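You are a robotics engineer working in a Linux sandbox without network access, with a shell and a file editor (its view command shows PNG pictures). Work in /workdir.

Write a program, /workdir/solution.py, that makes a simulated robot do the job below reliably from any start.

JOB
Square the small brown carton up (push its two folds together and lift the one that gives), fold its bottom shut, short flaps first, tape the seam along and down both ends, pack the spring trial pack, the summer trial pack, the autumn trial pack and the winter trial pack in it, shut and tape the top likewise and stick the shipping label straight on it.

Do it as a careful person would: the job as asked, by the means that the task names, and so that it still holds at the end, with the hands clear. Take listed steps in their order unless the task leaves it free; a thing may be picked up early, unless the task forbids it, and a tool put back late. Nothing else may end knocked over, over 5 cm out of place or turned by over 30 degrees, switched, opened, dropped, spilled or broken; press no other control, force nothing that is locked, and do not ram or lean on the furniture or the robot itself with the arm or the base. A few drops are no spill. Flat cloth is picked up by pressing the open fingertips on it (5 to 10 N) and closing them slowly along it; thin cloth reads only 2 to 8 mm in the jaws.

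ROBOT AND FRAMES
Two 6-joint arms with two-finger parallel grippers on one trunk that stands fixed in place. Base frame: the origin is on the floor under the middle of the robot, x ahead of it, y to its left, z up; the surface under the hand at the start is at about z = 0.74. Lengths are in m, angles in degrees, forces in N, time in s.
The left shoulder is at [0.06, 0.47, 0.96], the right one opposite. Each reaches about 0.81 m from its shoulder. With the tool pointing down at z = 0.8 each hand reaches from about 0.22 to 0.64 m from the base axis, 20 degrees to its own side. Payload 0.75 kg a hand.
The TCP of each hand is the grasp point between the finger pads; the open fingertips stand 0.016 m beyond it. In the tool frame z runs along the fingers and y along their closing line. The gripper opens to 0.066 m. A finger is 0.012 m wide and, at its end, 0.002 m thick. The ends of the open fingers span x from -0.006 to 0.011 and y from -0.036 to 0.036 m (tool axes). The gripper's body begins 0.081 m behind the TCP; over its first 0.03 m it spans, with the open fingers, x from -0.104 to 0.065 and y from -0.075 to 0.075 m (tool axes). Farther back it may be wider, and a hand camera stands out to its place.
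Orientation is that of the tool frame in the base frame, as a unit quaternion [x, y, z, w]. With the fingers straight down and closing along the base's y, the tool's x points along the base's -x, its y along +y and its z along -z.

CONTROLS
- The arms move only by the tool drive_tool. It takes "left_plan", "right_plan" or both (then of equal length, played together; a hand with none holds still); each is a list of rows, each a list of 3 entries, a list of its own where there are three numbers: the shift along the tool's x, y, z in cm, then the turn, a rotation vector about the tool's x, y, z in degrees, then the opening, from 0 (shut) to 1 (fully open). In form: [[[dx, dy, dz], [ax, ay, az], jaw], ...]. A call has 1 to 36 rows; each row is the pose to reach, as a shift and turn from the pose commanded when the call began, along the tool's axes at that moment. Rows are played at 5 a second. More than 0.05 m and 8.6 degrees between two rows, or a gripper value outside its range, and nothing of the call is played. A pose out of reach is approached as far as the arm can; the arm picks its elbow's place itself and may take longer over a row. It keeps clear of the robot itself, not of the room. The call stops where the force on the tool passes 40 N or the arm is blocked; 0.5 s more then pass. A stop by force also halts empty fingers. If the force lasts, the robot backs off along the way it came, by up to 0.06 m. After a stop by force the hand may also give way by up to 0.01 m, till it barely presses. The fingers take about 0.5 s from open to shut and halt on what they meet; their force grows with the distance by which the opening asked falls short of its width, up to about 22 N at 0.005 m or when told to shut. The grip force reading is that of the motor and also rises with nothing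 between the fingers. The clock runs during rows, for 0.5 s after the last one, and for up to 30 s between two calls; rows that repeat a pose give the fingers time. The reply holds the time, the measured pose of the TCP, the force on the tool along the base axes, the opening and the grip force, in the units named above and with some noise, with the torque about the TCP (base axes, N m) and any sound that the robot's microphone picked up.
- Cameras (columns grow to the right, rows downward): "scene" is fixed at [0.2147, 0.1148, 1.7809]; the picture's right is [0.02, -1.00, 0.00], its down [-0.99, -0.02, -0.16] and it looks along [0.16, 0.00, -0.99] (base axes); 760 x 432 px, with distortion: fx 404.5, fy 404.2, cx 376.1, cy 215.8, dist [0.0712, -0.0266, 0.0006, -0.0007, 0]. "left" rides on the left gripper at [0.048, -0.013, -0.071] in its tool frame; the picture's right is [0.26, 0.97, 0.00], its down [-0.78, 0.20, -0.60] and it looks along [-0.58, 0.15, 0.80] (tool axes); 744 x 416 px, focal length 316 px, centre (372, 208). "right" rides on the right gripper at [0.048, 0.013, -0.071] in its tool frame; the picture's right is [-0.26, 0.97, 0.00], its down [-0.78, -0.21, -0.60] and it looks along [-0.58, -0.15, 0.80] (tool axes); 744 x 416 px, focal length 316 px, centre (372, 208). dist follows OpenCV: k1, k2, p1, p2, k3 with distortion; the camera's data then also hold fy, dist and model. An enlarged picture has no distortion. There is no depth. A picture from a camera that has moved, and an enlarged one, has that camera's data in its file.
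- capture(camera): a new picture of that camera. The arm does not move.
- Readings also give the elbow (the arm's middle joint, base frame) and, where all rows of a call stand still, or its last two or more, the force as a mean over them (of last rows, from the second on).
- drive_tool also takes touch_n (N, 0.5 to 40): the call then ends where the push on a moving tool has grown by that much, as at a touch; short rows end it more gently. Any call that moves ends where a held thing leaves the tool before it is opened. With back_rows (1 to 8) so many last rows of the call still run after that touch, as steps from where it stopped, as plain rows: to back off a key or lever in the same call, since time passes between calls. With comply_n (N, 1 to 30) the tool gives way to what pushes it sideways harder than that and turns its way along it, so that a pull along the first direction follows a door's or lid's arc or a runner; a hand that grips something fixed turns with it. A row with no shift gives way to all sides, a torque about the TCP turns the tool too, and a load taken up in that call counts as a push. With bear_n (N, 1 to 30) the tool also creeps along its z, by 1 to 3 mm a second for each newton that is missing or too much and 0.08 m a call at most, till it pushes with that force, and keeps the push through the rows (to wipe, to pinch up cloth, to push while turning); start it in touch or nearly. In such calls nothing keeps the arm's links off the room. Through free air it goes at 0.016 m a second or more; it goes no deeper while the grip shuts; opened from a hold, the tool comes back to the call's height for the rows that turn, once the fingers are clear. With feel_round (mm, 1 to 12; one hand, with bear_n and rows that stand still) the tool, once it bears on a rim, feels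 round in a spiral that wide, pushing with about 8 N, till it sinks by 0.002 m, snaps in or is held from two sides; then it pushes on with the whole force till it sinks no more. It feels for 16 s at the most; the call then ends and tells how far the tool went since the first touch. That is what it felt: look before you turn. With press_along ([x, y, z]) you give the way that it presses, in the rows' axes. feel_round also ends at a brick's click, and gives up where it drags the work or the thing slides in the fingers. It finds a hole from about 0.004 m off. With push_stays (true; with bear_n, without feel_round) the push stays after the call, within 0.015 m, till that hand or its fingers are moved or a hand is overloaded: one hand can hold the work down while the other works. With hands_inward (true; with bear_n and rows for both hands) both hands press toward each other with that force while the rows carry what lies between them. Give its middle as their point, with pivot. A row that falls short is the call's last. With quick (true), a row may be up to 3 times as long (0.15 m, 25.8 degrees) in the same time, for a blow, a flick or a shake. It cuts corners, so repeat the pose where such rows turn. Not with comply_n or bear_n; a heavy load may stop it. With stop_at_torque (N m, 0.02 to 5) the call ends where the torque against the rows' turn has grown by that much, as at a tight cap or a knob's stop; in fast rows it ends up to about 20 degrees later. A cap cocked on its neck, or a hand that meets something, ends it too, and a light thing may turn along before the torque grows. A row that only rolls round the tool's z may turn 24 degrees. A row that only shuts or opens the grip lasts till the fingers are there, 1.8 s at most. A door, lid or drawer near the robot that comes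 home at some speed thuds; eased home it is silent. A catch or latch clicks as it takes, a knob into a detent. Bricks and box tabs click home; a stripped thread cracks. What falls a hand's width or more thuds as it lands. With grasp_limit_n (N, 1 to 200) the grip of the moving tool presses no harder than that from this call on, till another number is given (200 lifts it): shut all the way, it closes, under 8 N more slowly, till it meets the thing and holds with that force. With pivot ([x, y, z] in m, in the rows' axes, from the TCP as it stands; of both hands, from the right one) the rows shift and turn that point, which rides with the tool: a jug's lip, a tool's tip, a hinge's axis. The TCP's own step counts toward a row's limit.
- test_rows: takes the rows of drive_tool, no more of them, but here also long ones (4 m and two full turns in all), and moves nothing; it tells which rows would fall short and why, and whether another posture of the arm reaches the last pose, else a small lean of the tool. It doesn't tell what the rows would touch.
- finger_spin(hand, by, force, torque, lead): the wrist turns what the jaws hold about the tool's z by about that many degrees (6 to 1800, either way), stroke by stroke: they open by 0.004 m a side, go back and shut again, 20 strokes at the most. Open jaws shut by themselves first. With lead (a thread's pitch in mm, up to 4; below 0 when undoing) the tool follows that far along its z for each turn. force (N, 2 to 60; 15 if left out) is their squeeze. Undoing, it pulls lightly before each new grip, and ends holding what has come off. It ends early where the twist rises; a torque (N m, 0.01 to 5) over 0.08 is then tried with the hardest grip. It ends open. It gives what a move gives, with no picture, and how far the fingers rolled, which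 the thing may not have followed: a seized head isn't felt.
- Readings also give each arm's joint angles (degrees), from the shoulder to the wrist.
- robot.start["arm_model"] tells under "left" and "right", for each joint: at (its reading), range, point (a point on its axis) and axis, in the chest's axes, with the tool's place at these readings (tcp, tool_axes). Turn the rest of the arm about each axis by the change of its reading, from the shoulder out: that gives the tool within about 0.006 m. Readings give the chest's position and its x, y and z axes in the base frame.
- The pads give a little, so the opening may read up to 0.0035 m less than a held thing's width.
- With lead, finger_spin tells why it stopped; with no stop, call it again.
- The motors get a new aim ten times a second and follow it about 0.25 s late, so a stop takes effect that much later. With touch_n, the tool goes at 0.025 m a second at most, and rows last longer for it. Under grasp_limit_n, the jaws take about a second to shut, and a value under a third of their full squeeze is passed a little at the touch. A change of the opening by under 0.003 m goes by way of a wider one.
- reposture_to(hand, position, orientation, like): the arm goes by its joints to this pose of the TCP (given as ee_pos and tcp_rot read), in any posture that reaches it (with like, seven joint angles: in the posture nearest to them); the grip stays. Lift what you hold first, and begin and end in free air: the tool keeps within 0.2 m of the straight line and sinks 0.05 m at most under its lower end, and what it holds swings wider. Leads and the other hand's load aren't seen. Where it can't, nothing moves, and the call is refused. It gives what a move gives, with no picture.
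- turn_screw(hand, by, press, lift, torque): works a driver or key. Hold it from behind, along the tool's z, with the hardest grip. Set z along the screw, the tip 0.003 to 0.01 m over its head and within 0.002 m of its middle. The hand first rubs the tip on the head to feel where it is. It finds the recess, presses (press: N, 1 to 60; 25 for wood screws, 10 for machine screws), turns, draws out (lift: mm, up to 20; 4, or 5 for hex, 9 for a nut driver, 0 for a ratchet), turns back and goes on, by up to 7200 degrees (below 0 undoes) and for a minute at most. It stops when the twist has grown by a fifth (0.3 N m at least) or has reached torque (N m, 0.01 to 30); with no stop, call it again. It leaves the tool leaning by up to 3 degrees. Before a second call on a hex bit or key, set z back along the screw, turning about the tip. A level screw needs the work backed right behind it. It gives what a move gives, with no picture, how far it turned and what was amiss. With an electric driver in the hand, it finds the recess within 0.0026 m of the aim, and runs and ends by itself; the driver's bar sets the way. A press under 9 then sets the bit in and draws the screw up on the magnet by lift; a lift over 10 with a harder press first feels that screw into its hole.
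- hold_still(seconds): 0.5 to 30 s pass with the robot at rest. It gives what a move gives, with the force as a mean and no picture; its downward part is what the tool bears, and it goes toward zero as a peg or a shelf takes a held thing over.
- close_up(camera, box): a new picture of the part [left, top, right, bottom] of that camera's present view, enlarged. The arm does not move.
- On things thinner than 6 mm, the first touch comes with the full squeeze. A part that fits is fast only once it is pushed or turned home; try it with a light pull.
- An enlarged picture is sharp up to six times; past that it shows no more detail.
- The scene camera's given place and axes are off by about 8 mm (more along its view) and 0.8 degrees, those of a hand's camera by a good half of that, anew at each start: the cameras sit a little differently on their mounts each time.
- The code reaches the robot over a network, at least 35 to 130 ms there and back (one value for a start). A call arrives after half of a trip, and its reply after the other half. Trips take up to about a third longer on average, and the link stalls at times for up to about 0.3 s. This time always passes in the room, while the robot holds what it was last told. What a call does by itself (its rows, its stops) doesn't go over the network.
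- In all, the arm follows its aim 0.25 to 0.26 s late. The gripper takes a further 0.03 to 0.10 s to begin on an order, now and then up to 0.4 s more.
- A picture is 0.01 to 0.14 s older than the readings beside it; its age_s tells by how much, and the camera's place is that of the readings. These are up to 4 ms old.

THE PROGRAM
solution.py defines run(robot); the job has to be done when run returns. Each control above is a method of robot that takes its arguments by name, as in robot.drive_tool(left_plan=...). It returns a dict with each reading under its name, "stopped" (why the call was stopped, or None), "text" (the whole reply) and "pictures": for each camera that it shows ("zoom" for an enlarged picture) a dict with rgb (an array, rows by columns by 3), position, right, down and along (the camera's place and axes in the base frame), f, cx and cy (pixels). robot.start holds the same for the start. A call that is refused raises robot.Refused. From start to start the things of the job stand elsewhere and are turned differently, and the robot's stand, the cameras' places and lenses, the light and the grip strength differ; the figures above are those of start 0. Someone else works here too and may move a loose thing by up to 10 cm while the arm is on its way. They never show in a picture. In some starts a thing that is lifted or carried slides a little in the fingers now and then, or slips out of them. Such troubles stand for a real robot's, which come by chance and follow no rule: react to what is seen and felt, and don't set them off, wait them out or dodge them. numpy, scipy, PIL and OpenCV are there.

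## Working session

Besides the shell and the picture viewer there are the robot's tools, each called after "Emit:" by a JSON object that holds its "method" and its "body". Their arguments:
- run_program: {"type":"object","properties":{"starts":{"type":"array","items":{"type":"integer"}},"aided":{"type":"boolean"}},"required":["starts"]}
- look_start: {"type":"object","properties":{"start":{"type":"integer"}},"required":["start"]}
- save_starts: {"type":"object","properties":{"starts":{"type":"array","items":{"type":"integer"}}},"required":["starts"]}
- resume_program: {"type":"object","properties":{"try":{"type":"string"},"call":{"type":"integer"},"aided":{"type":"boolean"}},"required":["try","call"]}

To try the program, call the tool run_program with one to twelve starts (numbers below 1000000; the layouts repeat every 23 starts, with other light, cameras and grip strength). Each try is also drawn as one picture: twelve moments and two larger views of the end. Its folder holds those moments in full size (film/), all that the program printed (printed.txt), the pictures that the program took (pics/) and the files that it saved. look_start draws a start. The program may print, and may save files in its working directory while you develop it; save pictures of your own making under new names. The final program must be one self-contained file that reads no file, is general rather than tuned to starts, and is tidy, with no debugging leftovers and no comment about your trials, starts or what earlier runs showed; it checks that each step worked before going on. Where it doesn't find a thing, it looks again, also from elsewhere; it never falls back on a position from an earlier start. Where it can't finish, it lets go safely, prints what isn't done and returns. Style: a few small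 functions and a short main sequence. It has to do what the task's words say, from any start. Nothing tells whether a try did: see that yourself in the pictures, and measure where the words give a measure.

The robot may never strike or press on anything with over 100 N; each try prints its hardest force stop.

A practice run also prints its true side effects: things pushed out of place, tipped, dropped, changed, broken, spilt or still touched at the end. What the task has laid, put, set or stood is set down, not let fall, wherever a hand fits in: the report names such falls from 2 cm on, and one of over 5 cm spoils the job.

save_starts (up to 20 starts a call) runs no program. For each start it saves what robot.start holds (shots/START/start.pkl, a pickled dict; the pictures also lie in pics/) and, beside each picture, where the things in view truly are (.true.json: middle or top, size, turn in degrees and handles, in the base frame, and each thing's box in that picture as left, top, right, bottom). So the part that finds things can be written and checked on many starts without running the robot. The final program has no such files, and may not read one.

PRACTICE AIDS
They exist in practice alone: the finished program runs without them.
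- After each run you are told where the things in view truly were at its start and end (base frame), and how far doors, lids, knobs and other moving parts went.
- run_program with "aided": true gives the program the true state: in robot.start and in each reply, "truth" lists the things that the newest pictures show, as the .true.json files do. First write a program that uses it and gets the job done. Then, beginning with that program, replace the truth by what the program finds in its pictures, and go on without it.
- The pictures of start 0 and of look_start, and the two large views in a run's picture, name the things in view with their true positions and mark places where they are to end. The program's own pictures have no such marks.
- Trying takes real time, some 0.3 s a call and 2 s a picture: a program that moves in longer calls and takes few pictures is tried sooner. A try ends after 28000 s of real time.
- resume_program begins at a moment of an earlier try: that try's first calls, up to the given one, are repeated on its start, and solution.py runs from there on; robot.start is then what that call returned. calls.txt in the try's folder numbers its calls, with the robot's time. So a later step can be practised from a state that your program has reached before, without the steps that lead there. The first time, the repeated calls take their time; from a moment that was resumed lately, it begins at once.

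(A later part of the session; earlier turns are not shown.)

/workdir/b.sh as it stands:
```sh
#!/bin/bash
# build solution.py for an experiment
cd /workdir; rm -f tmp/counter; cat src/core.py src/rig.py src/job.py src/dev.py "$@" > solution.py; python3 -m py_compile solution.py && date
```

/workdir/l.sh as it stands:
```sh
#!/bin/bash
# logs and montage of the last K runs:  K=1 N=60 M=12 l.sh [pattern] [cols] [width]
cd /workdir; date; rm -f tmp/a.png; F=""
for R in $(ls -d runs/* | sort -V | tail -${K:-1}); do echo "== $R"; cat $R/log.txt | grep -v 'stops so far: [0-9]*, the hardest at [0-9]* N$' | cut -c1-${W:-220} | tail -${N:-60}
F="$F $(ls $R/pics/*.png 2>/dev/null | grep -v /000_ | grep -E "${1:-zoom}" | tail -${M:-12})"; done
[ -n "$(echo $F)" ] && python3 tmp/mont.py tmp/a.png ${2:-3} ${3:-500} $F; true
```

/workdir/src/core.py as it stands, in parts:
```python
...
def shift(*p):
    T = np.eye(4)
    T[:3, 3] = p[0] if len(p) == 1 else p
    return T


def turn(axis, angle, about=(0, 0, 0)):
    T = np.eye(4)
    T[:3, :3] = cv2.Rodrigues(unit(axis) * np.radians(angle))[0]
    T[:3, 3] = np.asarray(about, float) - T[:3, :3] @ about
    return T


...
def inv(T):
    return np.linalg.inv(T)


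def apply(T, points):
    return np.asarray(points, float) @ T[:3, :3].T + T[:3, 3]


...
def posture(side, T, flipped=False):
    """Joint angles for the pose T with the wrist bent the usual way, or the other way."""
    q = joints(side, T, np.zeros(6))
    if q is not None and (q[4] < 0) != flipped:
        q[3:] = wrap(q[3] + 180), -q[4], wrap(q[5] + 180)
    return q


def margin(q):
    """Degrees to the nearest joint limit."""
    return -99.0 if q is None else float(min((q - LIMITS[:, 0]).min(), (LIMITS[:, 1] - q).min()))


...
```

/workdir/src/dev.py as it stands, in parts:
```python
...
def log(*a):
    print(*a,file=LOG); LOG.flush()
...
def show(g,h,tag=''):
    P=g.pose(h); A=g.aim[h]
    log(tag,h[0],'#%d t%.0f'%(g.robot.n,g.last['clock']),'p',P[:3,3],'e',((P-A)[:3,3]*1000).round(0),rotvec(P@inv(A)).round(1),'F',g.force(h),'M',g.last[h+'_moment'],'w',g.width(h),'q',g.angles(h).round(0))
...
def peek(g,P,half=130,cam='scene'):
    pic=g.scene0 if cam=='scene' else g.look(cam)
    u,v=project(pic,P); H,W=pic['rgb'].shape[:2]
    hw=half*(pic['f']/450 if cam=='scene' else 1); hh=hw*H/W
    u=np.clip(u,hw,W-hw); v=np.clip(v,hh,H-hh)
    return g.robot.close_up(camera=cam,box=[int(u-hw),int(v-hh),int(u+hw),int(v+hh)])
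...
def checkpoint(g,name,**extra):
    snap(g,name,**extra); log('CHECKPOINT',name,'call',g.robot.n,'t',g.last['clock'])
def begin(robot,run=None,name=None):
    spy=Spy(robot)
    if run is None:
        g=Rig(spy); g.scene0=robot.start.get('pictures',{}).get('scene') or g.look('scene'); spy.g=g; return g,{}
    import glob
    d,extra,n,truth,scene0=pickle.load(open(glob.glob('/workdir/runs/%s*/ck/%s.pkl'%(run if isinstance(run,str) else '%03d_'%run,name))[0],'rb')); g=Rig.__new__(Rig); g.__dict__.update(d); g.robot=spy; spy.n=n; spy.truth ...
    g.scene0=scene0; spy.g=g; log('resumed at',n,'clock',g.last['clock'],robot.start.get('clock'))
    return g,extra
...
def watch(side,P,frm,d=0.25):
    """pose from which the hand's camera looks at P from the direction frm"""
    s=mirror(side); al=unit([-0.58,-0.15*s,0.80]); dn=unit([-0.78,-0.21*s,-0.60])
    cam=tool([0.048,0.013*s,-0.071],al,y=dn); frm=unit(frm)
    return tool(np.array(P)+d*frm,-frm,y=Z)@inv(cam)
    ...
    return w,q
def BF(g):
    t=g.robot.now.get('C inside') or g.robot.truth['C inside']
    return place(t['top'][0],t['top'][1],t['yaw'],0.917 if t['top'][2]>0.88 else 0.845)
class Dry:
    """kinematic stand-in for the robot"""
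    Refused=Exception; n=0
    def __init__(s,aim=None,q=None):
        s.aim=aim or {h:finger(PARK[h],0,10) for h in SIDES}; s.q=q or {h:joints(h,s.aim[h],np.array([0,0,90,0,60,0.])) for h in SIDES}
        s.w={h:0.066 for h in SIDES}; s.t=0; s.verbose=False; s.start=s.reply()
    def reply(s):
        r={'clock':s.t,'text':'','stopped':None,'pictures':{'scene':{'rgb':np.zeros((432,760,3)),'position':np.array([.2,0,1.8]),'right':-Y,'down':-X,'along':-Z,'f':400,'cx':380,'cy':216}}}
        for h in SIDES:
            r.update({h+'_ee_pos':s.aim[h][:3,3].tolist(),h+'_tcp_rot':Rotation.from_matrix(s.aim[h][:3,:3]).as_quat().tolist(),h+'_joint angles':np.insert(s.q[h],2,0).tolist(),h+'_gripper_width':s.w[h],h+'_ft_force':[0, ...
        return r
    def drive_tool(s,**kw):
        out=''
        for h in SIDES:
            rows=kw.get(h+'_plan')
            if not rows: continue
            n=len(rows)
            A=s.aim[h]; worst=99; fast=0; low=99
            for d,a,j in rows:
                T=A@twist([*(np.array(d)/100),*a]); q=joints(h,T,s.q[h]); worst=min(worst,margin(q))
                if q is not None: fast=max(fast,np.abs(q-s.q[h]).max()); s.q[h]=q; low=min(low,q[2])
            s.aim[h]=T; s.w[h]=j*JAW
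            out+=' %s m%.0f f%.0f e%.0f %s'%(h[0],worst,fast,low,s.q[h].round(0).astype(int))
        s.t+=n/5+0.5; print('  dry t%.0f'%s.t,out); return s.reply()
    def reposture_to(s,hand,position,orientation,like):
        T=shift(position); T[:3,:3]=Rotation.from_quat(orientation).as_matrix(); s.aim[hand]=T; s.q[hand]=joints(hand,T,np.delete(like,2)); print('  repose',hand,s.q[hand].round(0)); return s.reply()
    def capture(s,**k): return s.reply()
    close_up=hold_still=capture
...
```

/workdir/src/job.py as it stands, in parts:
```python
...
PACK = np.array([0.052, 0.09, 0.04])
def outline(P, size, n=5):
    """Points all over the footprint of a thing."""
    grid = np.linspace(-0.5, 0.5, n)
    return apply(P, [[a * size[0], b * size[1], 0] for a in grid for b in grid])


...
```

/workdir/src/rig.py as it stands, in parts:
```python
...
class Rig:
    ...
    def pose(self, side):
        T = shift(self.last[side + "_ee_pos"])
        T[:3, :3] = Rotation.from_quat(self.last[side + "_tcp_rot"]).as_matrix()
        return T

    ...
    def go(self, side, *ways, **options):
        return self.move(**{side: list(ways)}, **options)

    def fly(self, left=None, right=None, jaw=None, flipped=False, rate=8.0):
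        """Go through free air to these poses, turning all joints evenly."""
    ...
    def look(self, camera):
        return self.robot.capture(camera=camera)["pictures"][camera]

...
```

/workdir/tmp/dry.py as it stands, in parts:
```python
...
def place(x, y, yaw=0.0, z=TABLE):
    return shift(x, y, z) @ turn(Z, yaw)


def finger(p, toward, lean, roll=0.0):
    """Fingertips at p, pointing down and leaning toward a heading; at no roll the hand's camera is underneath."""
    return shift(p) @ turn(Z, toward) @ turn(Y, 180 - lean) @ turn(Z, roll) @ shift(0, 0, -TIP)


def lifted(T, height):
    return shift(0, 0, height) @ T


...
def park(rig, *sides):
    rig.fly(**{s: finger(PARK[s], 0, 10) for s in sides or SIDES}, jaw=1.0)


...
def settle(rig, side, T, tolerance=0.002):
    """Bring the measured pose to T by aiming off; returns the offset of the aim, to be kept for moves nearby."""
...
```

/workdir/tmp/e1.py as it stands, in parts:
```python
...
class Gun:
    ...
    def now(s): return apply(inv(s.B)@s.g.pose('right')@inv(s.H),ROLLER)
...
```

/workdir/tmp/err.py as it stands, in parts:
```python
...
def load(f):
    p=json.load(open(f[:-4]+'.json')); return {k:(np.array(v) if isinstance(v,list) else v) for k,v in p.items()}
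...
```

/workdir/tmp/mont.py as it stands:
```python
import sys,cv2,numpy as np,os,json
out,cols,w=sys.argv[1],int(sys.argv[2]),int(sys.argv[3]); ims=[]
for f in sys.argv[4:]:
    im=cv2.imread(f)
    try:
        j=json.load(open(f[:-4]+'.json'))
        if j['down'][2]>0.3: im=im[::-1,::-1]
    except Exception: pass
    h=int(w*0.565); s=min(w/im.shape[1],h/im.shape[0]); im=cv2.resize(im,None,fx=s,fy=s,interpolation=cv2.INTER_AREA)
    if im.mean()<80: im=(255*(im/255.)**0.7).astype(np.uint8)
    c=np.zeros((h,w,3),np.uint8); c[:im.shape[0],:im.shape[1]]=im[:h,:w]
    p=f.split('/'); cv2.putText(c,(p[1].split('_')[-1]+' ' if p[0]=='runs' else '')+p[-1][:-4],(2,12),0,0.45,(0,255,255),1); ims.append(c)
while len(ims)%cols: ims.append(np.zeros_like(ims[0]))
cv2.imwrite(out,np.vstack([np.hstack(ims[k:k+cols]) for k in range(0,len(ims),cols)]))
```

Emit:
{"method": "resume_program", "body": {"try": "067_start11", "call": 363, "aided": true}}

```text
start 11: the program ran to its end; ended at 664 s after 56 calls; force stops 0; side effects: tc gun is still touched; picture: runs/069_start11/film.png
truly, at the start (base frame, m): small brown carton middle [0.387, -0.12, 0.742], turned -88.0 degrees; spring trial pack middle [0.31, 0.357, 0.76], turned -109.0 degrees; small brown carton inside top [0.343, -0.122, 0.818], turned -88.0 degrees; summer trial pack middle [0.29, 0.193, 0.76], turned 73.0 degrees; autumn trial pack middle [0.442, 0.344, 0.76], turned 149.0 degrees; winter trial pack middle [0.438, 0.142, 0.76], turned 128.0 degrees; shipping label middle [0.575, 0.172, 0.815], turned -97.0 degrees; small brown carton left wall middle [0.386, -0.085, 0.748], turned to 2.0 degrees (shut 90.0, open 0.0); small brown carton left bottom flap middle [0.301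, -0.088, 0.748], turned to 0.0 degrees (shut 90.0, open 0.0); small brown carton front bottom flap middle [0.298, -0.123, 0.742], turned to 0.0 degrees (shut 90.0, open 0.0); small brown carton left top flap middle [0.471, -0.083, 0.748], turned to 0.0 degrees (shut 90.0, open 0.0); small brown carton front top flap middle [0.476, -0.118, 0.742], turned to 0.0 degrees (shut 90.0, open 0.0); small brown carton back wall middle [0.392, -0.27, 0.751], turned to 178.0 degrees (shut 90.0, open 0.0); small brown carton back bottom flap middle [0.303, -0.273, 0.751], turned to 0.0 degrees (shut 90.0, open 0.0); small brown carton back top flap middle [0.48, -0.267, 0.751], turned to 0.0 degrees (shut 90.0, open 0.0); label feeder middle [0.601, 0.168, 0.777], turned -97.0 degrees
truly, at the end (base frame, m): small brown carton middle [0.49, -0.07, 0.792], turned -72.0 degrees; autumn trial pack middle [0.444, -0.153, 0.807], turned -162.0 degrees; winter trial pack middle [0.414, -0.032, 0.807], turned 15.0 degrees; shipping label middle [0.575, 0.172, 0.815], turned -97.0 degrees; red tape gun middle [0.452, -0.177, 1.001], turned -65.0 degrees; small brown carton front top flap middle [0.495, -0.069, 0.881], turned to -7.5 degrees (shut 90.0, open 0.0); small brown carton back top flap middle [0.373, -0.11, 0.868], turned to 50.1 degrees (shut 90.0, open 0.0); small brown carton left top flap middle [0.396, -0.024, 0.842], turned to 86.2 degrees (shut 90.0, open 0.0); small brown carton right top flap middle [0.439, -0.165, 0.839], turned to 89.8 degrees (shut 90.0, open 0.0); small brown carton left wall middle [0.383, 0.012, 0.792], turned to 89.1 degrees (shut 90.0, open 0.0); small brown carton back wall middle [0.345, -0.119, 0.792], turned to 90.9 degrees (shut 90.0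, open 0.0); small brown carton right wall middle [0.451, -0.201, 0.792], turned to 89.1 degrees (shut 90.0, open 0.0); leaflet middle [0.728, -0.207, 0.873], turned -93.0 degrees; label feeder middle [0.601, 0.168, 0.777], turned -97.0 degrees
truly, parts that move: small brown carton left wall turns from 90 (shut) to 0 (open) degrees: 2 at the start, 2 to 89.1 on the way, 89.1 at the end; small brown carton left bottom flap turns from 90 (shut) to 0 (open) degrees: 0 at the start, 0 to 89.7 on the way, 89.7 at the end; small brown carton front bottom flap turns from 90 (shut) to 0 (open) degrees: 0 at the start, 0 to 90 on the way, 90 at the end; small brown carton left top flap turns from 90 (shut) to 0 (open) degrees: 0 at the start, 0 to 90 on the way, 86.2 at the end; small brown carton front top flap turns from 90 (shut) to 0 (open) degrees: 0 at the start, -42 to 37.3 on the way, -7.5 at the end; small brown carton back wall turns from 90 (shut) to 0 (open) degrees: 178 at the start, 90.9 to 178 on the way, 90.9 at the end; small brown carton back bottom flap turns from 90 (shut) to 0 (open) degrees: 0 at the start, 0 to 90 on the way, 90 at the end; small brown carton back top flap turns from 90 (shut) to 0 (open) degrees: 0 at the start, 0 to 90.3 on the way, 50.1 at the end
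```

```bash
cd /workdir; M=12 N=50 W=190 ./l.sh zoom 4 380
```

```text
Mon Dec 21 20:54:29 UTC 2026
== runs/069_start11
resumed at 363 clock 588.0 587.1
near #367 bbf=90 btf=90 fbf=90 ftf=31 lbf=90 ltf=90 lw=89 rtf=90 | ([0.422, -0.011, 0.792], -98.0, 90) | F [ 0.9 -1.   0.8] [-4.9 -3.5 30.5]
pinched #369 bbf=90 btf=90 fbf=90 ftf=29 lbf=90 ltf=90 lw=89 rtf=90 | ([0.422, -0.011, 0.792], -98.0, 90) | F [-2.5  7.7  2.6] [-3.2 -3.7 24. ]
there #371 bbf=90 btf=90 fbf=90 ftf=-40 lbf=90 ltf=90 lw=89 rtf=98 | ([0.455, -0.052, 0.792], -72.0, 90) | F [-1.1  4.1  0.9] [-12.5  -1.3  22.7]
carried #375 btf=49 fbf=90 ftf=-8 ltf=86 lw=89 rtf=88 | ([0.499, -0.108, 0.792], -70.0, 90) | F [ 3.2 -1.7  1.2] [2.4 1.3 2.6]
[ 0.426 -0.134  0.845]
CHECKPOINT carried call 375 t 607.9
gun by 0 [-25.   2. 149.  97.  27.  47.]
([0.404, -0.483, 0.939], 20.0, 13, [[0.325, -0.531, 0.96]])
pressed #399 btf=61 fbf=90 ftf=-8 lbf=90 ltf=87 lw=89 rtf=88 | ([0.499, -0.108, 0.792], -71.0, 90) | F [-2.8  3.   0.3] [-1.9 -0.3 -4.5]
 l #399 t641 p [ 0.4058 -0.0683  0.8919] e [ 7. -9. 55.] [-2.6 -2.4 -0.1] F [-2.8  3.   0.3] M [-0.06, -0.03, 0.03] w 0.0366 q [ 55.  40.  69.  15.  35. -25.]
CHECKPOINT pressed call 399 t 641.0
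beside 403 [-7.5, 61.3] [0. 0.] -71 roller [ 0.141   0.0002 -0.0572] phi 21 side 1 read [ 0.146 -0.    -0.06 ] [-4.5  0.4 -4.5] -0.5
wall 405 [-7.5, 60.0] [-0.025   0.0012] -72 roller [ 0.1256  0.0023 -0.0685] phi 18 side 2 read [ 0.099  0.001 -0.067] [ 6.4 -1.3 -5.8] -0.3
up 408 [-7.5, 59.8] [-0.025   0.0012] -72 roller [ 0.1256 -0.0014 -0.0185] phi 18 side 3 read [ 0.096 -0.001 -0.016] [ 2.7 -1.3 -6.8] -0.1
climb 410 [-7.5, 59.7] [-0.025   0.0012] -72 roller [ 0.125  -0.0001 -0.0085] phi 18 side 3 read [ 0.096  0.001 -0.005] [ 2.6 -0.4 -6.8] 0.4
top 412 [-7.5, 59.6] [-0.025   0.0012] -72 roller [ 0.1271 -0.0001 -0.0148] phi 7 side 3 read [ 0.091 -0.001 -0.011] [ 1.2 -0.2 -6.7] -0.1
half 415 [-7.5, 56.8] [-0.0401  0.0032] -72 roller [0.0672 0.011  0.0077] phi -11 side -1 read [0.012 0.005 0.004] [ 2.1  1.4 -1.9] 0.8
CHECKPOINT half call 415 t 659.6
left off 417 [-7.5, 50.2] [-0.0401  0.0032] -72 roller [0.0657 0.0092 0.0077] phi -11 side -1 read [0.01  0.004 0.004] [ 2.   1.2 -2. ] -3.8
  LIMIT left -99.0 [ 0.4752 -0.0792  0.8953] [ 45.  62.  26.  35.  75. -62.]
  #418 drive_tool:  | left hand out of reach, approached as far as the arm can: row 6 (row 6: the arm is stretched; short by 0.011 m and 8.0 degrees)
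FAILED a pose is out of reach
failed #419 btf=50 ftf=-8 ltf=86 lw=89 rtf=90 | ([0.49, -0.07, 0.792], -72.0, 90) | F [-0.6  2.2  0.6] [ 1.6  0.7 -1.1]
```

View /workdir/tmp/a.png

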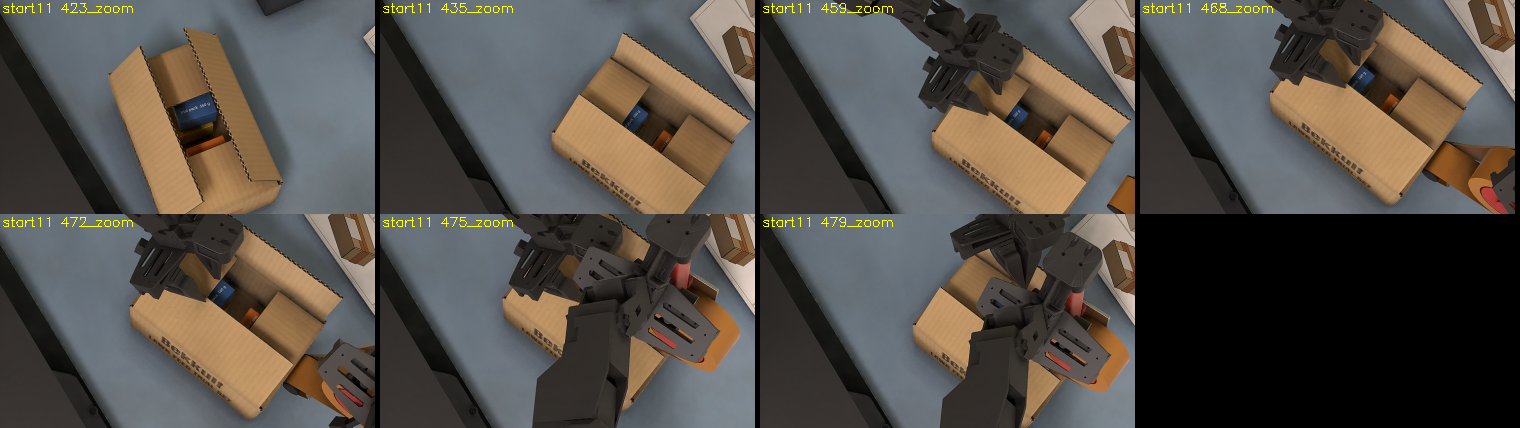

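```bash
cd /workdir; python3 - <<'EOF'
s=open('src/dev.py').read()
a=s.index("def BF(g):"); b=s.index("class Dry")
s=s[:a]+'''def BF(g):
    t=g.robot.now
    if 'C' in t:
        c=t['C']; up=c['centre'][2]>0.83
        return place(c['centre'][0],c['centre'][1],c['yaw'],0.917 if up else 0.845)@shift(0,0.0768 if up else -0.0768,0)
    t=t.get('C inside') or g.robot.truth['C inside']
    return place(t['top'][0],t['top'][1],t['yaw'],0.917 if t['top'][2]>0.88 else 0.845)
'''+s[b:]
open('src/dev.py','w').write(s)
EOF
cat > tmp/r1.py <<'EOF'
def LF(g):
    t=g.robot.truth['shipping label']; return place(t['centre'][0],t['centre'][1],t['yaw']+90,t['centre'][2])
def lab(g):
    t=g.robot.now.get('shipping label'); return t and (t['centre'],t['yaw'],t['tilt'],t['size'])
def run(robot):
    g,x=begin(robot); park(g); g.look('scene'); L=LF(g); log(lab(g))
    def see(tag):
        g.look('left'); g.look('right'); peek(g,g.pose('left')[:3,3]+[0.03,0,0],70); log(tag,lab(g)); show(g,'left')
    def grip(x,z=0): return L@finger([-0.057+x,0,z],0,70,-90)
    try:
        g.fly(lifted(grip(-0.05),0.08),watch('right',apply(L,[-0.1,0,0]),[-0.3,-1,0.35],0.22),jaw=0.6)
        g.go('left',grip(-0.03)); settle(g,'left',grip(-0.03)); see('before'); D=g.aim['left']@inv(grip(-0.03))
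        g.go('left',D@grip(0.017),step=0.01); g.go('left',0.0); see('gripped'); checkpoint(g,'gripped')
        for d in (0.02,0.06,0.12):
            g.go('left',D@grip(0.017-d,d*0.3),step=0.006); see('pulled')
        g.go('left',D@grip(-0.12,0.1),step=0.01); see('up'); checkpoint(g,'held')
        g.go('left',1.0,None,None,None); see('opened')
    except Failed as e: log('FAILED',e); see('failed')
EOF
cat tmp/tape.py tmp/flaps.py tmp/pack.py tmp/r1.py > tmp/e1.py; ./b.sh tmp/e1.py; python3 - <<'EOF'
import json,glob
for s in (0,2,3,6,7,10):
    t=json.load(open(glob.glob('/workdir/shots/%d/pics/*scene.true.json'%s)[0]))
    t=t if isinstance(t,list) else t.get('things',t)
    print(s,[(x['name'][:6],x['centre'][:2],x['yaw']) for x in t if 'label' in x['name'] or 'pack' in x['name']])
EOF
```

```text
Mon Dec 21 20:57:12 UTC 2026
0 [('spring', [0.416, 0.207], 101.0), ('summer', [0.287, 0.164], -169.0), ('autumn', [0.307, 0.321], 146.0), ('winter', [0.529, 0.353], -103.0), ('shippi', [0.596, 0.231], -95.0), ('label ', [0.622, 0.229], -95.0)]
2 [('spring', [0.426, 0.154], 113.0), ('summer', [0.271, 0.159], -18.0), ('autumn', [0.437, 0.348], -51.0), ('winter', [0.578, 0.106], -167.0), ('shippi', [0.555, 0.23], -90.0), ('label ', [0.581, 0.23], -90.0)]
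3 [('spring', [0.444, 0.108], -13.0), ('summer', [0.333, 0.234], -126.0), ('autumn', [0.416, 0.394], -137.0), ('winter', [0.555, 0.07], 83.0), ('shippi', [0.565, 0.259], -80.0), ('label ', [0.59, 0.264], -80.0)]
6 [('spring', [0.427, 0.173], -177.0), ('summer', [0.408, 0.336], 13.0), ('autumn', [0.638, 0.08], 27.0), ('winter', [0.313, 0.116], -51.0), ('shippi', [0.603, 0.214], -80.0), ('label ', [0.628, 0.219], -80.0)]
7 [('spring', [0.311, 0.347], 128.0), ('summer', [0.331, 0.203], -8.0), ('autumn', [0.447, 0.322], 62.0), ('winter', [0.427, 0.15], 38.0), ('shippi', [0.555, 0.23], -90.0), ('label ', [0.581, 0.23], -90.0)]
10 [('spring', [0.246, 0.255], -58.0), ('summer', [0.389, 0.41], -66.0), ('autumn', [0.405, 0.235], -62.0), ('winter', [0.312, 0.11], -147.0), ('shippi', [0.526, 0.193], -108.0), ('label ', [0.551, 0.185], -108.0)]
```

Emit:
{"method": "run_program", "body": {"starts": [3], "aided": true}}

```text
start 3: the program ran to its end; ended at 34 s after 37 calls; force stops 0; side effects: tc label is still touched; tc label does not stay where it was left; picture: runs/070_start3/film.png
truly, at the start (base frame, m): spring trial pack middle [0.444, 0.108, 0.76], turned -13.0 degrees; small brown carton inside top [0.454, -0.094, 0.818], turned -93.0 degrees; summer trial pack middle [0.333, 0.234, 0.76], turned -126.0 degrees; autumn trial pack middle [0.416, 0.394, 0.76], turned -137.0 degrees; winter trial pack middle [0.555, 0.07, 0.76], turned 83.0 degrees; shipping label middle [0.565, 0.259, 0.815], turned -80.0 degrees; label feeder middle [0.59, 0.264, 0.777], turned -80.0 degrees; small brown carton left bottom flap middle [0.416, -0.056, 0.748], turned to 0.0 degrees (shut 90.0, open 0.0); small brown carton front bottom flap middle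 [0.41, -0.091, 0.742], turned to 0.0 degrees (shut 90.0, open 0.0); small brown carton back bottom flap middle [0.402, -0.241, 0.751], turned to 0.0 degrees (shut 90.0, open 0.0); small brown carton left wall middle [0.5, -0.061, 0.748], turned to 2.0 degrees (shut 90.0, open 0.0); small brown carton back wall middle [0.491, -0.245, 0.751], turned to 178.0 degrees (shut 90.0, open 0.0); small brown carton left top flap middle [0.585, -0.065, 0.748], turned to 0.0 degrees (shut 90.0, open 0.0); small brown carton front top flap middle [0.587, -0.1, 0.742], turned to 0.0 degrees (shut 90.0, open 0.0)
truly, at the end (base frame, m): spring trial pack middle [0.482, 0.156, 0.76], turned -10.0 degrees; small brown carton inside top [0.454, -0.094, 0.818], turned -93.0 degrees; summer trial pack middle [0.302, 0.23, 0.76], turned -134.0 degrees; autumn trial pack middle [0.416, 0.394, 0.76], turned -137.0 degrees; winter trial pack middle [0.555, 0.07, 0.76], turned 83.0 degrees; shipping label middle [0.385, 0.221, 0.834], turned -93.0 degrees; small brown carton left bottom flap middle [0.416, -0.056, 0.748], turned to 0.0 degrees (shut 90.0, open 0.0); small brown carton left wall middle [0.5, -0.061, 0.748], turned to 2.0 degrees (shut 90.0, open 0.0); label feeder middle [0.59, 0.264, 0.777], turned -80.0 degrees; small brown carton front bottom flap middle [0.41, -0.091, 0.742], turned to 0.0 degrees (shut 90.0, open 0.0); small brown carton left top flap middle [0.585, -0.065, 0.748], turned to 0.0 degrees (shut 90.0, open 0.0); small brown carton front top flap middle [0.587, -0.1, 0.742], turned to 0.0 degrees (shut 90.0, open 0.0); small brown carton back bottom flap middle [0.402, -0.241, 0.751], turned to 0.0 degrees (shut 90.0, open 0.0); small brown carton back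 wall middle [0.491, -0.245, 0.751], turned to 178.0 degrees (shut 90.0, open 0.0); leaflet middle [0.779, -0.085, 0.873], turned -88.0 degrees; small brown carton back top flap middle [0.58, -0.25, 0.751], turned to 0.0 degrees (shut 90.0, open 0.0)
truly, parts that move: small brown carton left bottom flap turns from 90 (shut) to 0 (open) degrees: 0 at the start, 0 to 0 on the way, 0 at the end; small brown carton front bottom flap turns from 90 (shut) to 0 (open) degrees: 0 at the start, 0 to 0 on the way, 0 at the end; small brown carton back bottom flap turns from 90 (shut) to 0 (open) degrees: 0 at the start, 0 to 0 on the way, 0 at the end; small brown carton left wall turns from 90 (shut) to 0 (open) degrees: 2 at the start, 2 to 2 on the way, 2 at the end; small brown carton back wall turns from 90 (shut) to 0 (open) degrees: 178 at the start, 178 to 178 on the way, 178 at the end; small brown carton left top flap turns from 90 (shut) to 0 (open) degrees: 0 at the start, 0 to 0 on the way, 0 at the end; small brown carton front top flap turns from 90 (shut) to 0 (open) degrees: 0 at the start, 0 to 0 on the way, 0 at the end; small brown carton back top flap turns from 90 (shut) to 0 (open) degrees: 0 at the start, 0 to 0 on the way, 0 at the end
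```

```bash
cd /workdir; M=21 N=50 W=190 ./l.sh 'zoom|left|right' 6 330
```

```text
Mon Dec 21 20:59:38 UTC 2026
== runs/070_start3
([0.565, 0.259, 0.815], -80.0, 0, [0.076, 0.114, 0.0])
before ([0.565, 0.259, 0.815], -80.0, 0, [0.076, 0.114, 0.0])
 l #12 t17 p [0.467  0.2407 0.825 ] e [10. -0. 20.] [ 2.7 -2.  -0.9] F [-4.3  6.1 25.6] M [-0.01, 2.58, -0.68] w 0.04 q [  50.   36.  121. -111.   61. -113.]
gripped ([0.565, 0.26, 0.819], -80.0, 0, [0.076, 0.114, 0.0])
 l #17 t20 p [0.5116 0.2524 0.8203] e [ 8.  3. 16.] [ 0.4 -2.3  0.4] F [-5.8  4.4 15. ] M [0.18, -0.33, -0.05] w 0.0013 q [  43.   39.  115. -115.   57. -113.]
CHECKPOINT gripped call 17 t 20.1
pulled ([0.551, 0.259, 0.831], -80.0, 26, [0.076, 0.114, 0.0])
 l #21 t22 p [0.4989 0.2527 0.8229] e [15.  6. 13.] [ 0.4 -2.   0.6] F [7.4 0.3 6.6] M [0.18, -0.22, -0.16] w 0.0003 q [  45.   38.  117. -114.   58. -112.]
pulled ([0.503, 0.248, 0.816], -80.0, 6, [0.076, 0.114, 0.0])
 l #25 t24 p [0.4491 0.2411 0.8194] e [ 4.  2. -4.] [ 0.7  0.2 -0.1] F [ 2.7 -2.2 -3.1] M [-0.05, 0.16, -0.08] w 0.0003 q [  52.   35.  123. -108.   60. -111.]
pulled ([0.437, 0.234, 0.814], -81.0, 35, [0.076, 0.114, 0.0])
 l #29 t28 p [0.3899 0.2293 0.8401] e [ 3.  0. -3.] [ 0.5  0.  -0.2] F [ 1.7 -2.7 -3.9] M [-0.07, 0.12, -0.12] w 0.0003 q [  62.   30.  129.  -99.   64. -112.]
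up ([0.421, 0.233, 0.878], -80.0, 35, [0.076, 0.114, 0.0])
 l #33 t30 p [0.3742 0.2279 0.9044] e [ 3. -0. -3.] [ 0.4 -0.2 -0. ] F [ 1.4 -2.8 -3.9] M [-0.06, 0.09, -0.11] w 0.0003 q [  64.   17.  131.  -91.   64. -124.]
CHECKPOINT held call 33 t 30.4
opened ([0.378, 0.222, 0.834], -88.0, 97, [0.076, 0.114, 0.0])
 l #37 t33 p [0.3742 0.228  0.9054] e [ 3.  0. -2.] [ 0.1 -0.3  0. ] F [-0.2  2.2  1. ] M [-0.05, 0.11, -0.11] w 0.0659 q [  64.   17.  131.  -91.   64. -123.]
```

View /workdir/tmp/a.png

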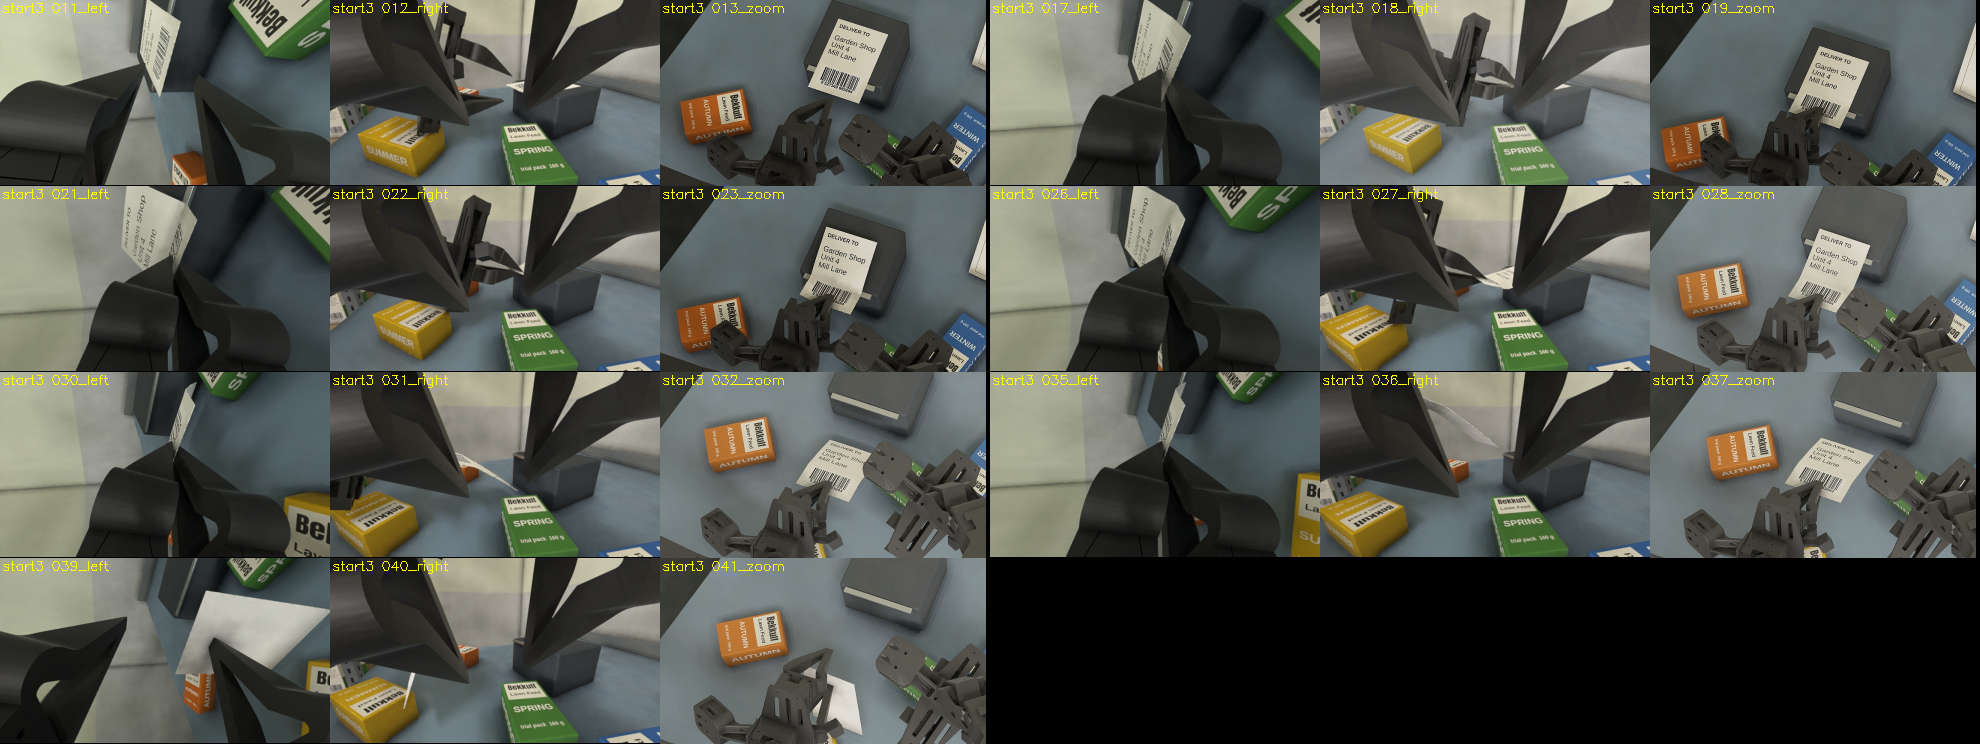

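```bash
cd /workdir; ls -d runs/*start8 runs/*start11 | head -8; R=$(ls -d runs/*start8 | tail -1); echo $R; cat $R/log.txt | cut -c1-200 | tail -22; cat runs/024_start11/log.txt | cut -c1-160| tail -16; python3 tmp/mont.py tmp/a.png 4 400 $(ls $R/pics/*zoom.png | tail -6 | head -2) $(ls runs/024_start11/pics/*zoom.png | tail -6); sed -n '/^def run/,$p' runs/028_start11/solution.py | cut -c1-220
```

```text
runs/018_start11
runs/018_start8
runs/019_start8
runs/020_start8
runs/021_start8
runs/022_start11
runs/023_start11
runs/024_start11
runs/024_start8
z 0.007038461538461546 0.004153846153846172
push #35 bbf=0.0 btf=0.0 bw=177.3 fbf=0.1 ftf=0.0 lbf=0.0 ltf=0.0 lw=2.7 | None | F [-11.1  26.7  13. ] [ -3.3 -22.5   2.3]
10 6.0 [-8.4 23.  11.1] [  1.2 -17.7  -3.2] [ 0.4139 -0.0676]
20 13.9 [ 1.8 14.3 12.9] [ -0.4 -20.    0.2] [ 0.42   -0.0694]
30 19.6 [ 5.5 10.4  8.5] [  0.9 -19.4  -2.7] [ 0.423  -0.0692]
45 18.3 [ 3.2 11.7 11.1] [ -0.9 -21.3   0.1] [ 0.421  -0.0524]
  #40 drive_tool: stopped in row 4 (right hand): the arm was blocked (hand on something outside); the comman | 
60 2.3 [-2.9  1.2  0.4] [2.4 0.3 0.8] [ 0.4259 -0.0596]
72 2.3 [ 1.3 -2.   0. ] [-4.5 -4.1  0.5] [ 0.4259 -0.0596]
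rest 2.7 [ 2.7 -3.3 -2.7] [ 0.1  0.9 -3.2] [ 0.424 -0.057]
caught 2.7 [-1.3  2.1  1.3] [ 0.1  0.4 -4.1] [ 0.424 -0.057]
45 2.7 [-1.7  2.5  0.7] [-0.6 -0.1 -3.9] [ 0.424 -0.057]
60 2.7 [-0.9  1.   1.1] [-0.4 -0.4 -3.7] [ 0.424 -0.057]
75 2.7 [-1.6  1.2  0.1] [-2.4 -0.9 -1.5] [ 0.424 -0.057]
85 2.7 [-0.7  0.2  0.6] [-4.  -2.4  1.1] [ 0.424 -0.057]
gone 2.7 [ 4.4 -2.2 -1.5] [-3.7 -2.2  0.2] [ 0.424 -0.057]
100 2.7 [ 3.2 -2.8 -2.4] [-4.3 -1.9  1.5] [ 0.424 -0.057]
115 2.7 [ 2.9 -2.5 -2.8] [-4.4 -2.5  1.5] [ 0.424 -0.057]
132 2.7 [ 3.3 -1.9 -1.9] [-3.3 -4.5  1.9] [ 0.424 -0.057]
released 2.7 [ 3.1 -2.9 -2.5] [-0.1 -0.5 -2.5] [ 0.424 -0.057]
later #59 bbf=0.0 btf=0.1 bw=177.3 | ([0.424, -0.057, 0.742], -87.0, 0) | F [ 0.6  0.9 -2.1] [2.8 1.1 1.8]
CHECKPOINT square call 59 t 103.8
z 0.004153846153846172 0.003192307692307714
push #32 bbf=0.0 btf=0.0 bw=178.0 fbf=0.1 ftf=0.1 lbf=0.0 ltf=0.0 lw=2.0 | ([0.414, -0.081, 0.742], -91.0, 0) | F [-9.6 26.8 12.6] [ -4.3 -23.2   2.5]
10 5.7 [-8.8 24.3 11.2] [  2.2 -20.6  -2.8] [ 0.414 -0.081]
20 13.3 [ 1.7 16.7 12.8] [ -0.5 -21.8   0. ] [ 0.419 -0.082]
30 21.3 [7.1 9.2 7.3] [ -1.  -20.2   1.3] [ 0.424 -0.08 ]
45 36.4 [ 6.8 10.3  7.8] [ -2.3 -20.2   7.8] [ 0.424 -0.077]
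60 53.9 [8.2 8.9 5.8] [ -2.4 -16.7  16. ] [ 0.424 -0.077]
72 70.3 [5.  9.  3.3] [-0.9 -9.7 14.4] [ 0.423 -0.077]
85 84.3 [6.  7.4 3.6] [ 1.4 -7.3 19.8] [ 0.422 -0.077]
gone 85.1 [ 3.4 -2.7 -2.9] [ 1.9 -6.  19.1] [ 0.419 -0.077]
100 102.2 [ 2.9 -1.9 -2.7] [-1.6 -4.1  7.2] [ 0.416 -0.069]
115 120.6 [ 4.4 -1.6 -3.1] [-3.9 -5.7  1.5] [ 0.413 -0.074]
132 135.0 [ 3.3 -2.  -0.8] [-5.5 -9.7  5.8] [ 0.41  -0.066]
released 78.1 [ 3.8 -2.4 -2.2] [ 0.4  0.8 -3.1] [ 0.408 -0.07 ]
later #52 bbf=0.0 btf=0.0 bw=101.9 lbf=0.0 rbf=-0.0 rtf=-0.0 rw=78.1 | ([0.408, -0.07, 0.742], -92.0, 0) | F [ 0.5 -0.5 -1.8] [2.5 2.2 0.5]
CHECKPOINT square call 52 t 89.6
def run(robot):
    g,_=begin(robot,'024_start11','square')
    g.look('scene'); C=CF(g); th=wall(g)
    B=C@shift(0.085*cosd(th),0,0.076); goal=place(0.34,0,-90,TABLE+0.1255)
    def see(tag):
        peek(g,[0.36,-0.02,0.88],130); st(g,tag)
    stand_up(g,B,goal,see); park(g); see('tumbled'); checkpoint(g,'up')
    shorts(g,BF(g),see); park(g); see('parked'); checkpoint(g,'shorts')
```

View /workdir/tmp/a.png

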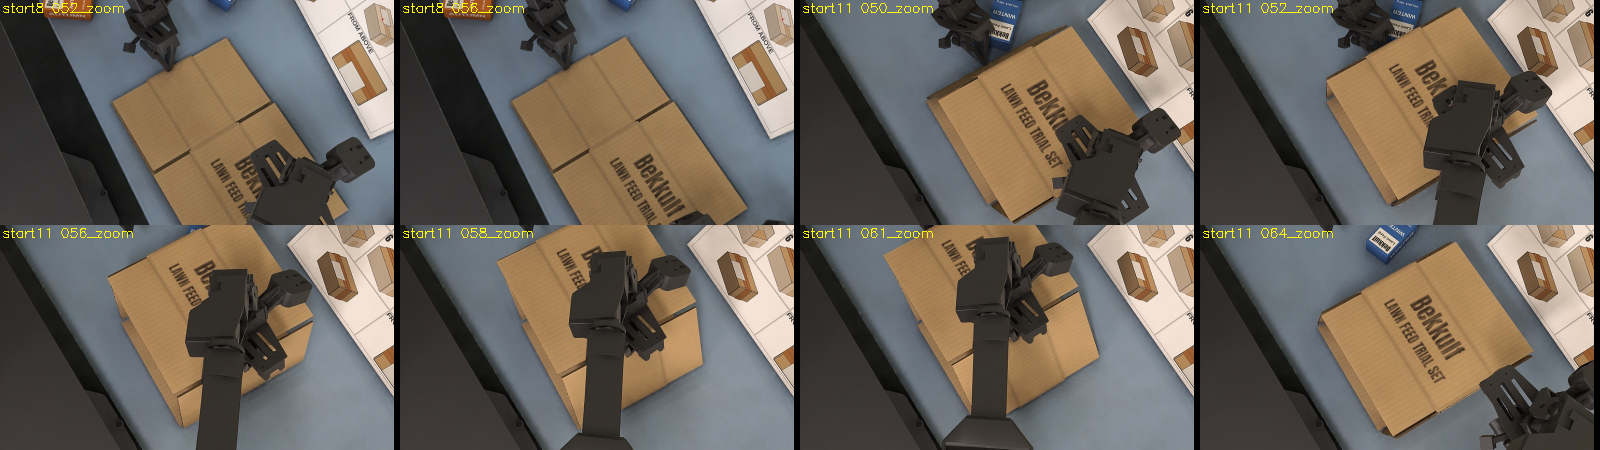

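```bash
cd /workdir; cat > tmp/k.py <<'EOF'
exec(open('src/core.py').read()); exec(open('src/rig.py').read()); exec(open('src/job.py').read())
import json,glob
def truth(s):
    t=json.load(open(glob.glob('/workdir/shots/%d/pics/*scene.true.json'%s)[0])); t=t if isinstance(t,list) else t.get('things',t)
    return {x['name']:x for x in t}
for s in range(23):
    t=truth(s); out=''
    for n in ('spring','summer','autumn','winter'):
        x=t.get(n+' trial pack')
        if not x: out+=' | ?'; continue
        P=place(*x['centre'][:2],x['yaw']); o=outline(P,PACK,2)
        best=None
        for tilt in (0,7,-7,14,-14):
            for lean in (0,10,20,30,40,50):
                for way in (90,-90):
                  for sg in (1,-1):
                    T=P@shift(0,0,0.032)@turn(Z,way)@turn(X,tilt)@turn(Y,180-sg*lean)
                    q=posture('left',T); q2=posture('left',lifted(T,0.06))
                    if best is None and margin(q)>3 and margin(q2)>3 and q[2]>28: best=(tilt,sg*lean)
        k='K' if o[:,1].min()<0.19 and o[:,0].min()<0.53 else ''
        if k or best!=(0,0): out+=' | %s(%.2f,%.2f)%s'%(k,*x['centre'][:2],'' if best==(0,0) else best)
    c=t.get('small brown carton'); f=t['label feeder']; g=t.get('red tape gun')
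    print(s,c and (c['centre'][:2],c['yaw']),'F',f['centre'][:2],'G',g and g['centre'][:2],out)
EOF
python3 tmp/k.py
```

```text
0 ([0.422, -0.049], -72.0) F [0.622, 0.229] G None  | K(0.42,0.21) | K(0.29,0.16)
1 ([0.471, -0.083], -66.0) F [0.675, 0.153] G None  | K(0.41,0.16) | K(0.53,0.17)
2 None F [0.581, 0.23] G None  | K(0.43,0.15) | K(0.27,0.16) | (0.58,0.11)(0, 20)
3 None F [0.59, 0.264] G None  | K(0.44,0.11) | K(0.33,0.23) | K(0.56,0.07)(0, -20)Traceback (most recent call last):
  File "/workdir/tmp/k.py", line 22, in <module>
    c=t.get('small brown carton'); f=t['label feeder']; g=t.get('red tape gun')
                                     ~^^^^^^^^^^^^^^^^
KeyError: 'label feeder'
```

```bash
cd /workdir; python3 - <<'EOF'
s=open('tmp/k.py').read()
s=s.replace('''    t=json.load(open(glob.glob('/workdir/shots/%d/pics/*scene.true.json'%s)[0])); t=t if isinstance(t,list) else t.get('things',t)
    return {x['name']:x for x in t}''','''    r={}
    for k in (s+46,s+23,s):
      for f in glob.glob('/workdir/shots/%d/pics/*.true.json'%k):
        t=json.load(open(f)); t=t if isinstance(t,list) else t.get('things',t); r.update({x['name']:x for x in t})
    return r''').replace("f=t['label feeder']","f=t.get('label feeder')").replace("f['centre'][:2]","f and f['centre'][:2]").replace("c and (c['centre'][:2],c['yaw'])","c and (c['centre'][:2],c['yaw'])")
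open('tmp/k.py','w').write(s)
EOF
python3 tmp/k.py
```

```text
0 ([0.422, -0.049], -72.0) F [0.622, 0.229] G None  | K(0.42,0.21) | K(0.29,0.16)
1 ([0.471, -0.083], -66.0) F [0.675, 0.153] G None  | K(0.41,0.16) | K(0.53,0.17)
2 None F [0.581, 0.23] G None  | K(0.43,0.15) | K(0.27,0.16) | (0.58,0.11)(0, 20)
3 None F [0.59, 0.264] G None  | K(0.44,0.11) | K(0.33,0.23) | K(0.56,0.07)(0, -20)
4 ([0.45, -0.101], -91.0) F [0.629, 0.248] G None  | K(0.47,0.20) | K(0.36,0.13)
5 None F [0.651, 0.188] G None  | K(0.34,0.14) | K(0.48,0.16)
6 None F [0.628, 0.219] G None  | K(0.43,0.17) | (0.64,0.08)(0, -50) | K(0.31,0.12)
7 ([0.468, -0.067], -105.0) F [0.581, 0.23] G None  | K(0.33,0.20) | K(0.43,0.15)
8 None F [0.599, 0.317] G None  | K(0.43,0.16) | (0.58,0.17)(0, -10)
9 ([0.335, -0.076], -77.0) F [0.614, 0.229] G None  | K(0.32,0.20) | K(0.44,0.15)
10 ([0.309, -0.091], -56.0) F [0.551, 0.185] G None  | K(0.31,0.11)
11 ([0.387, -0.12], -88.0) F [0.601, 0.168] G None  | K(0.29,0.19) | K(0.44,0.14)
12 None F [0.591, 0.201] G None  | K(0.37,0.18) | K(0.47,0.22)
13 None F [0.637, 0.23] G None  | K(0.33,0.20) | K(0.47,0.22)
14 ([0.462, -0.097], -69.0) F [0.699, 0.175] G None  | K(0.40,0.13) | K(0.55,0.19)
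15 ([0.459, -0.066], -104.0) F [0.642, 0.165] G None  | K(0.34,0.15) | K(0.46,0.16)
16 None F [0.641, 0.191] G None  | K(0.30,0.17) | K(0.51,0.17)
17 None F [0.631, 0.23] G None  | K(0.39,0.10) | K(0.50,0.12)
18 ([0.406, -0.092], -67.0) F [0.614, 0.17] G None  | K(0.46,0.21) | K(0.32,0.14)
19 ([0.434, -0.071], -62.0) F [0.689, 0.186] G None  | K(0.38,0.13) | K(0.49,0.14)
20 ([0.4, -0.045], -90.0) F [0.581, 0.23] G None  | K(0.38,0.19)
21 None F [0.569, 0.276] G None  | K(0.33,0.22) | K(0.44,0.14)
22 ([0.493, -0.029], -99.0) F [0.6, 0.293] G None  | K(0.45,0.15) | (0.62,0.15)(14, 10)
```

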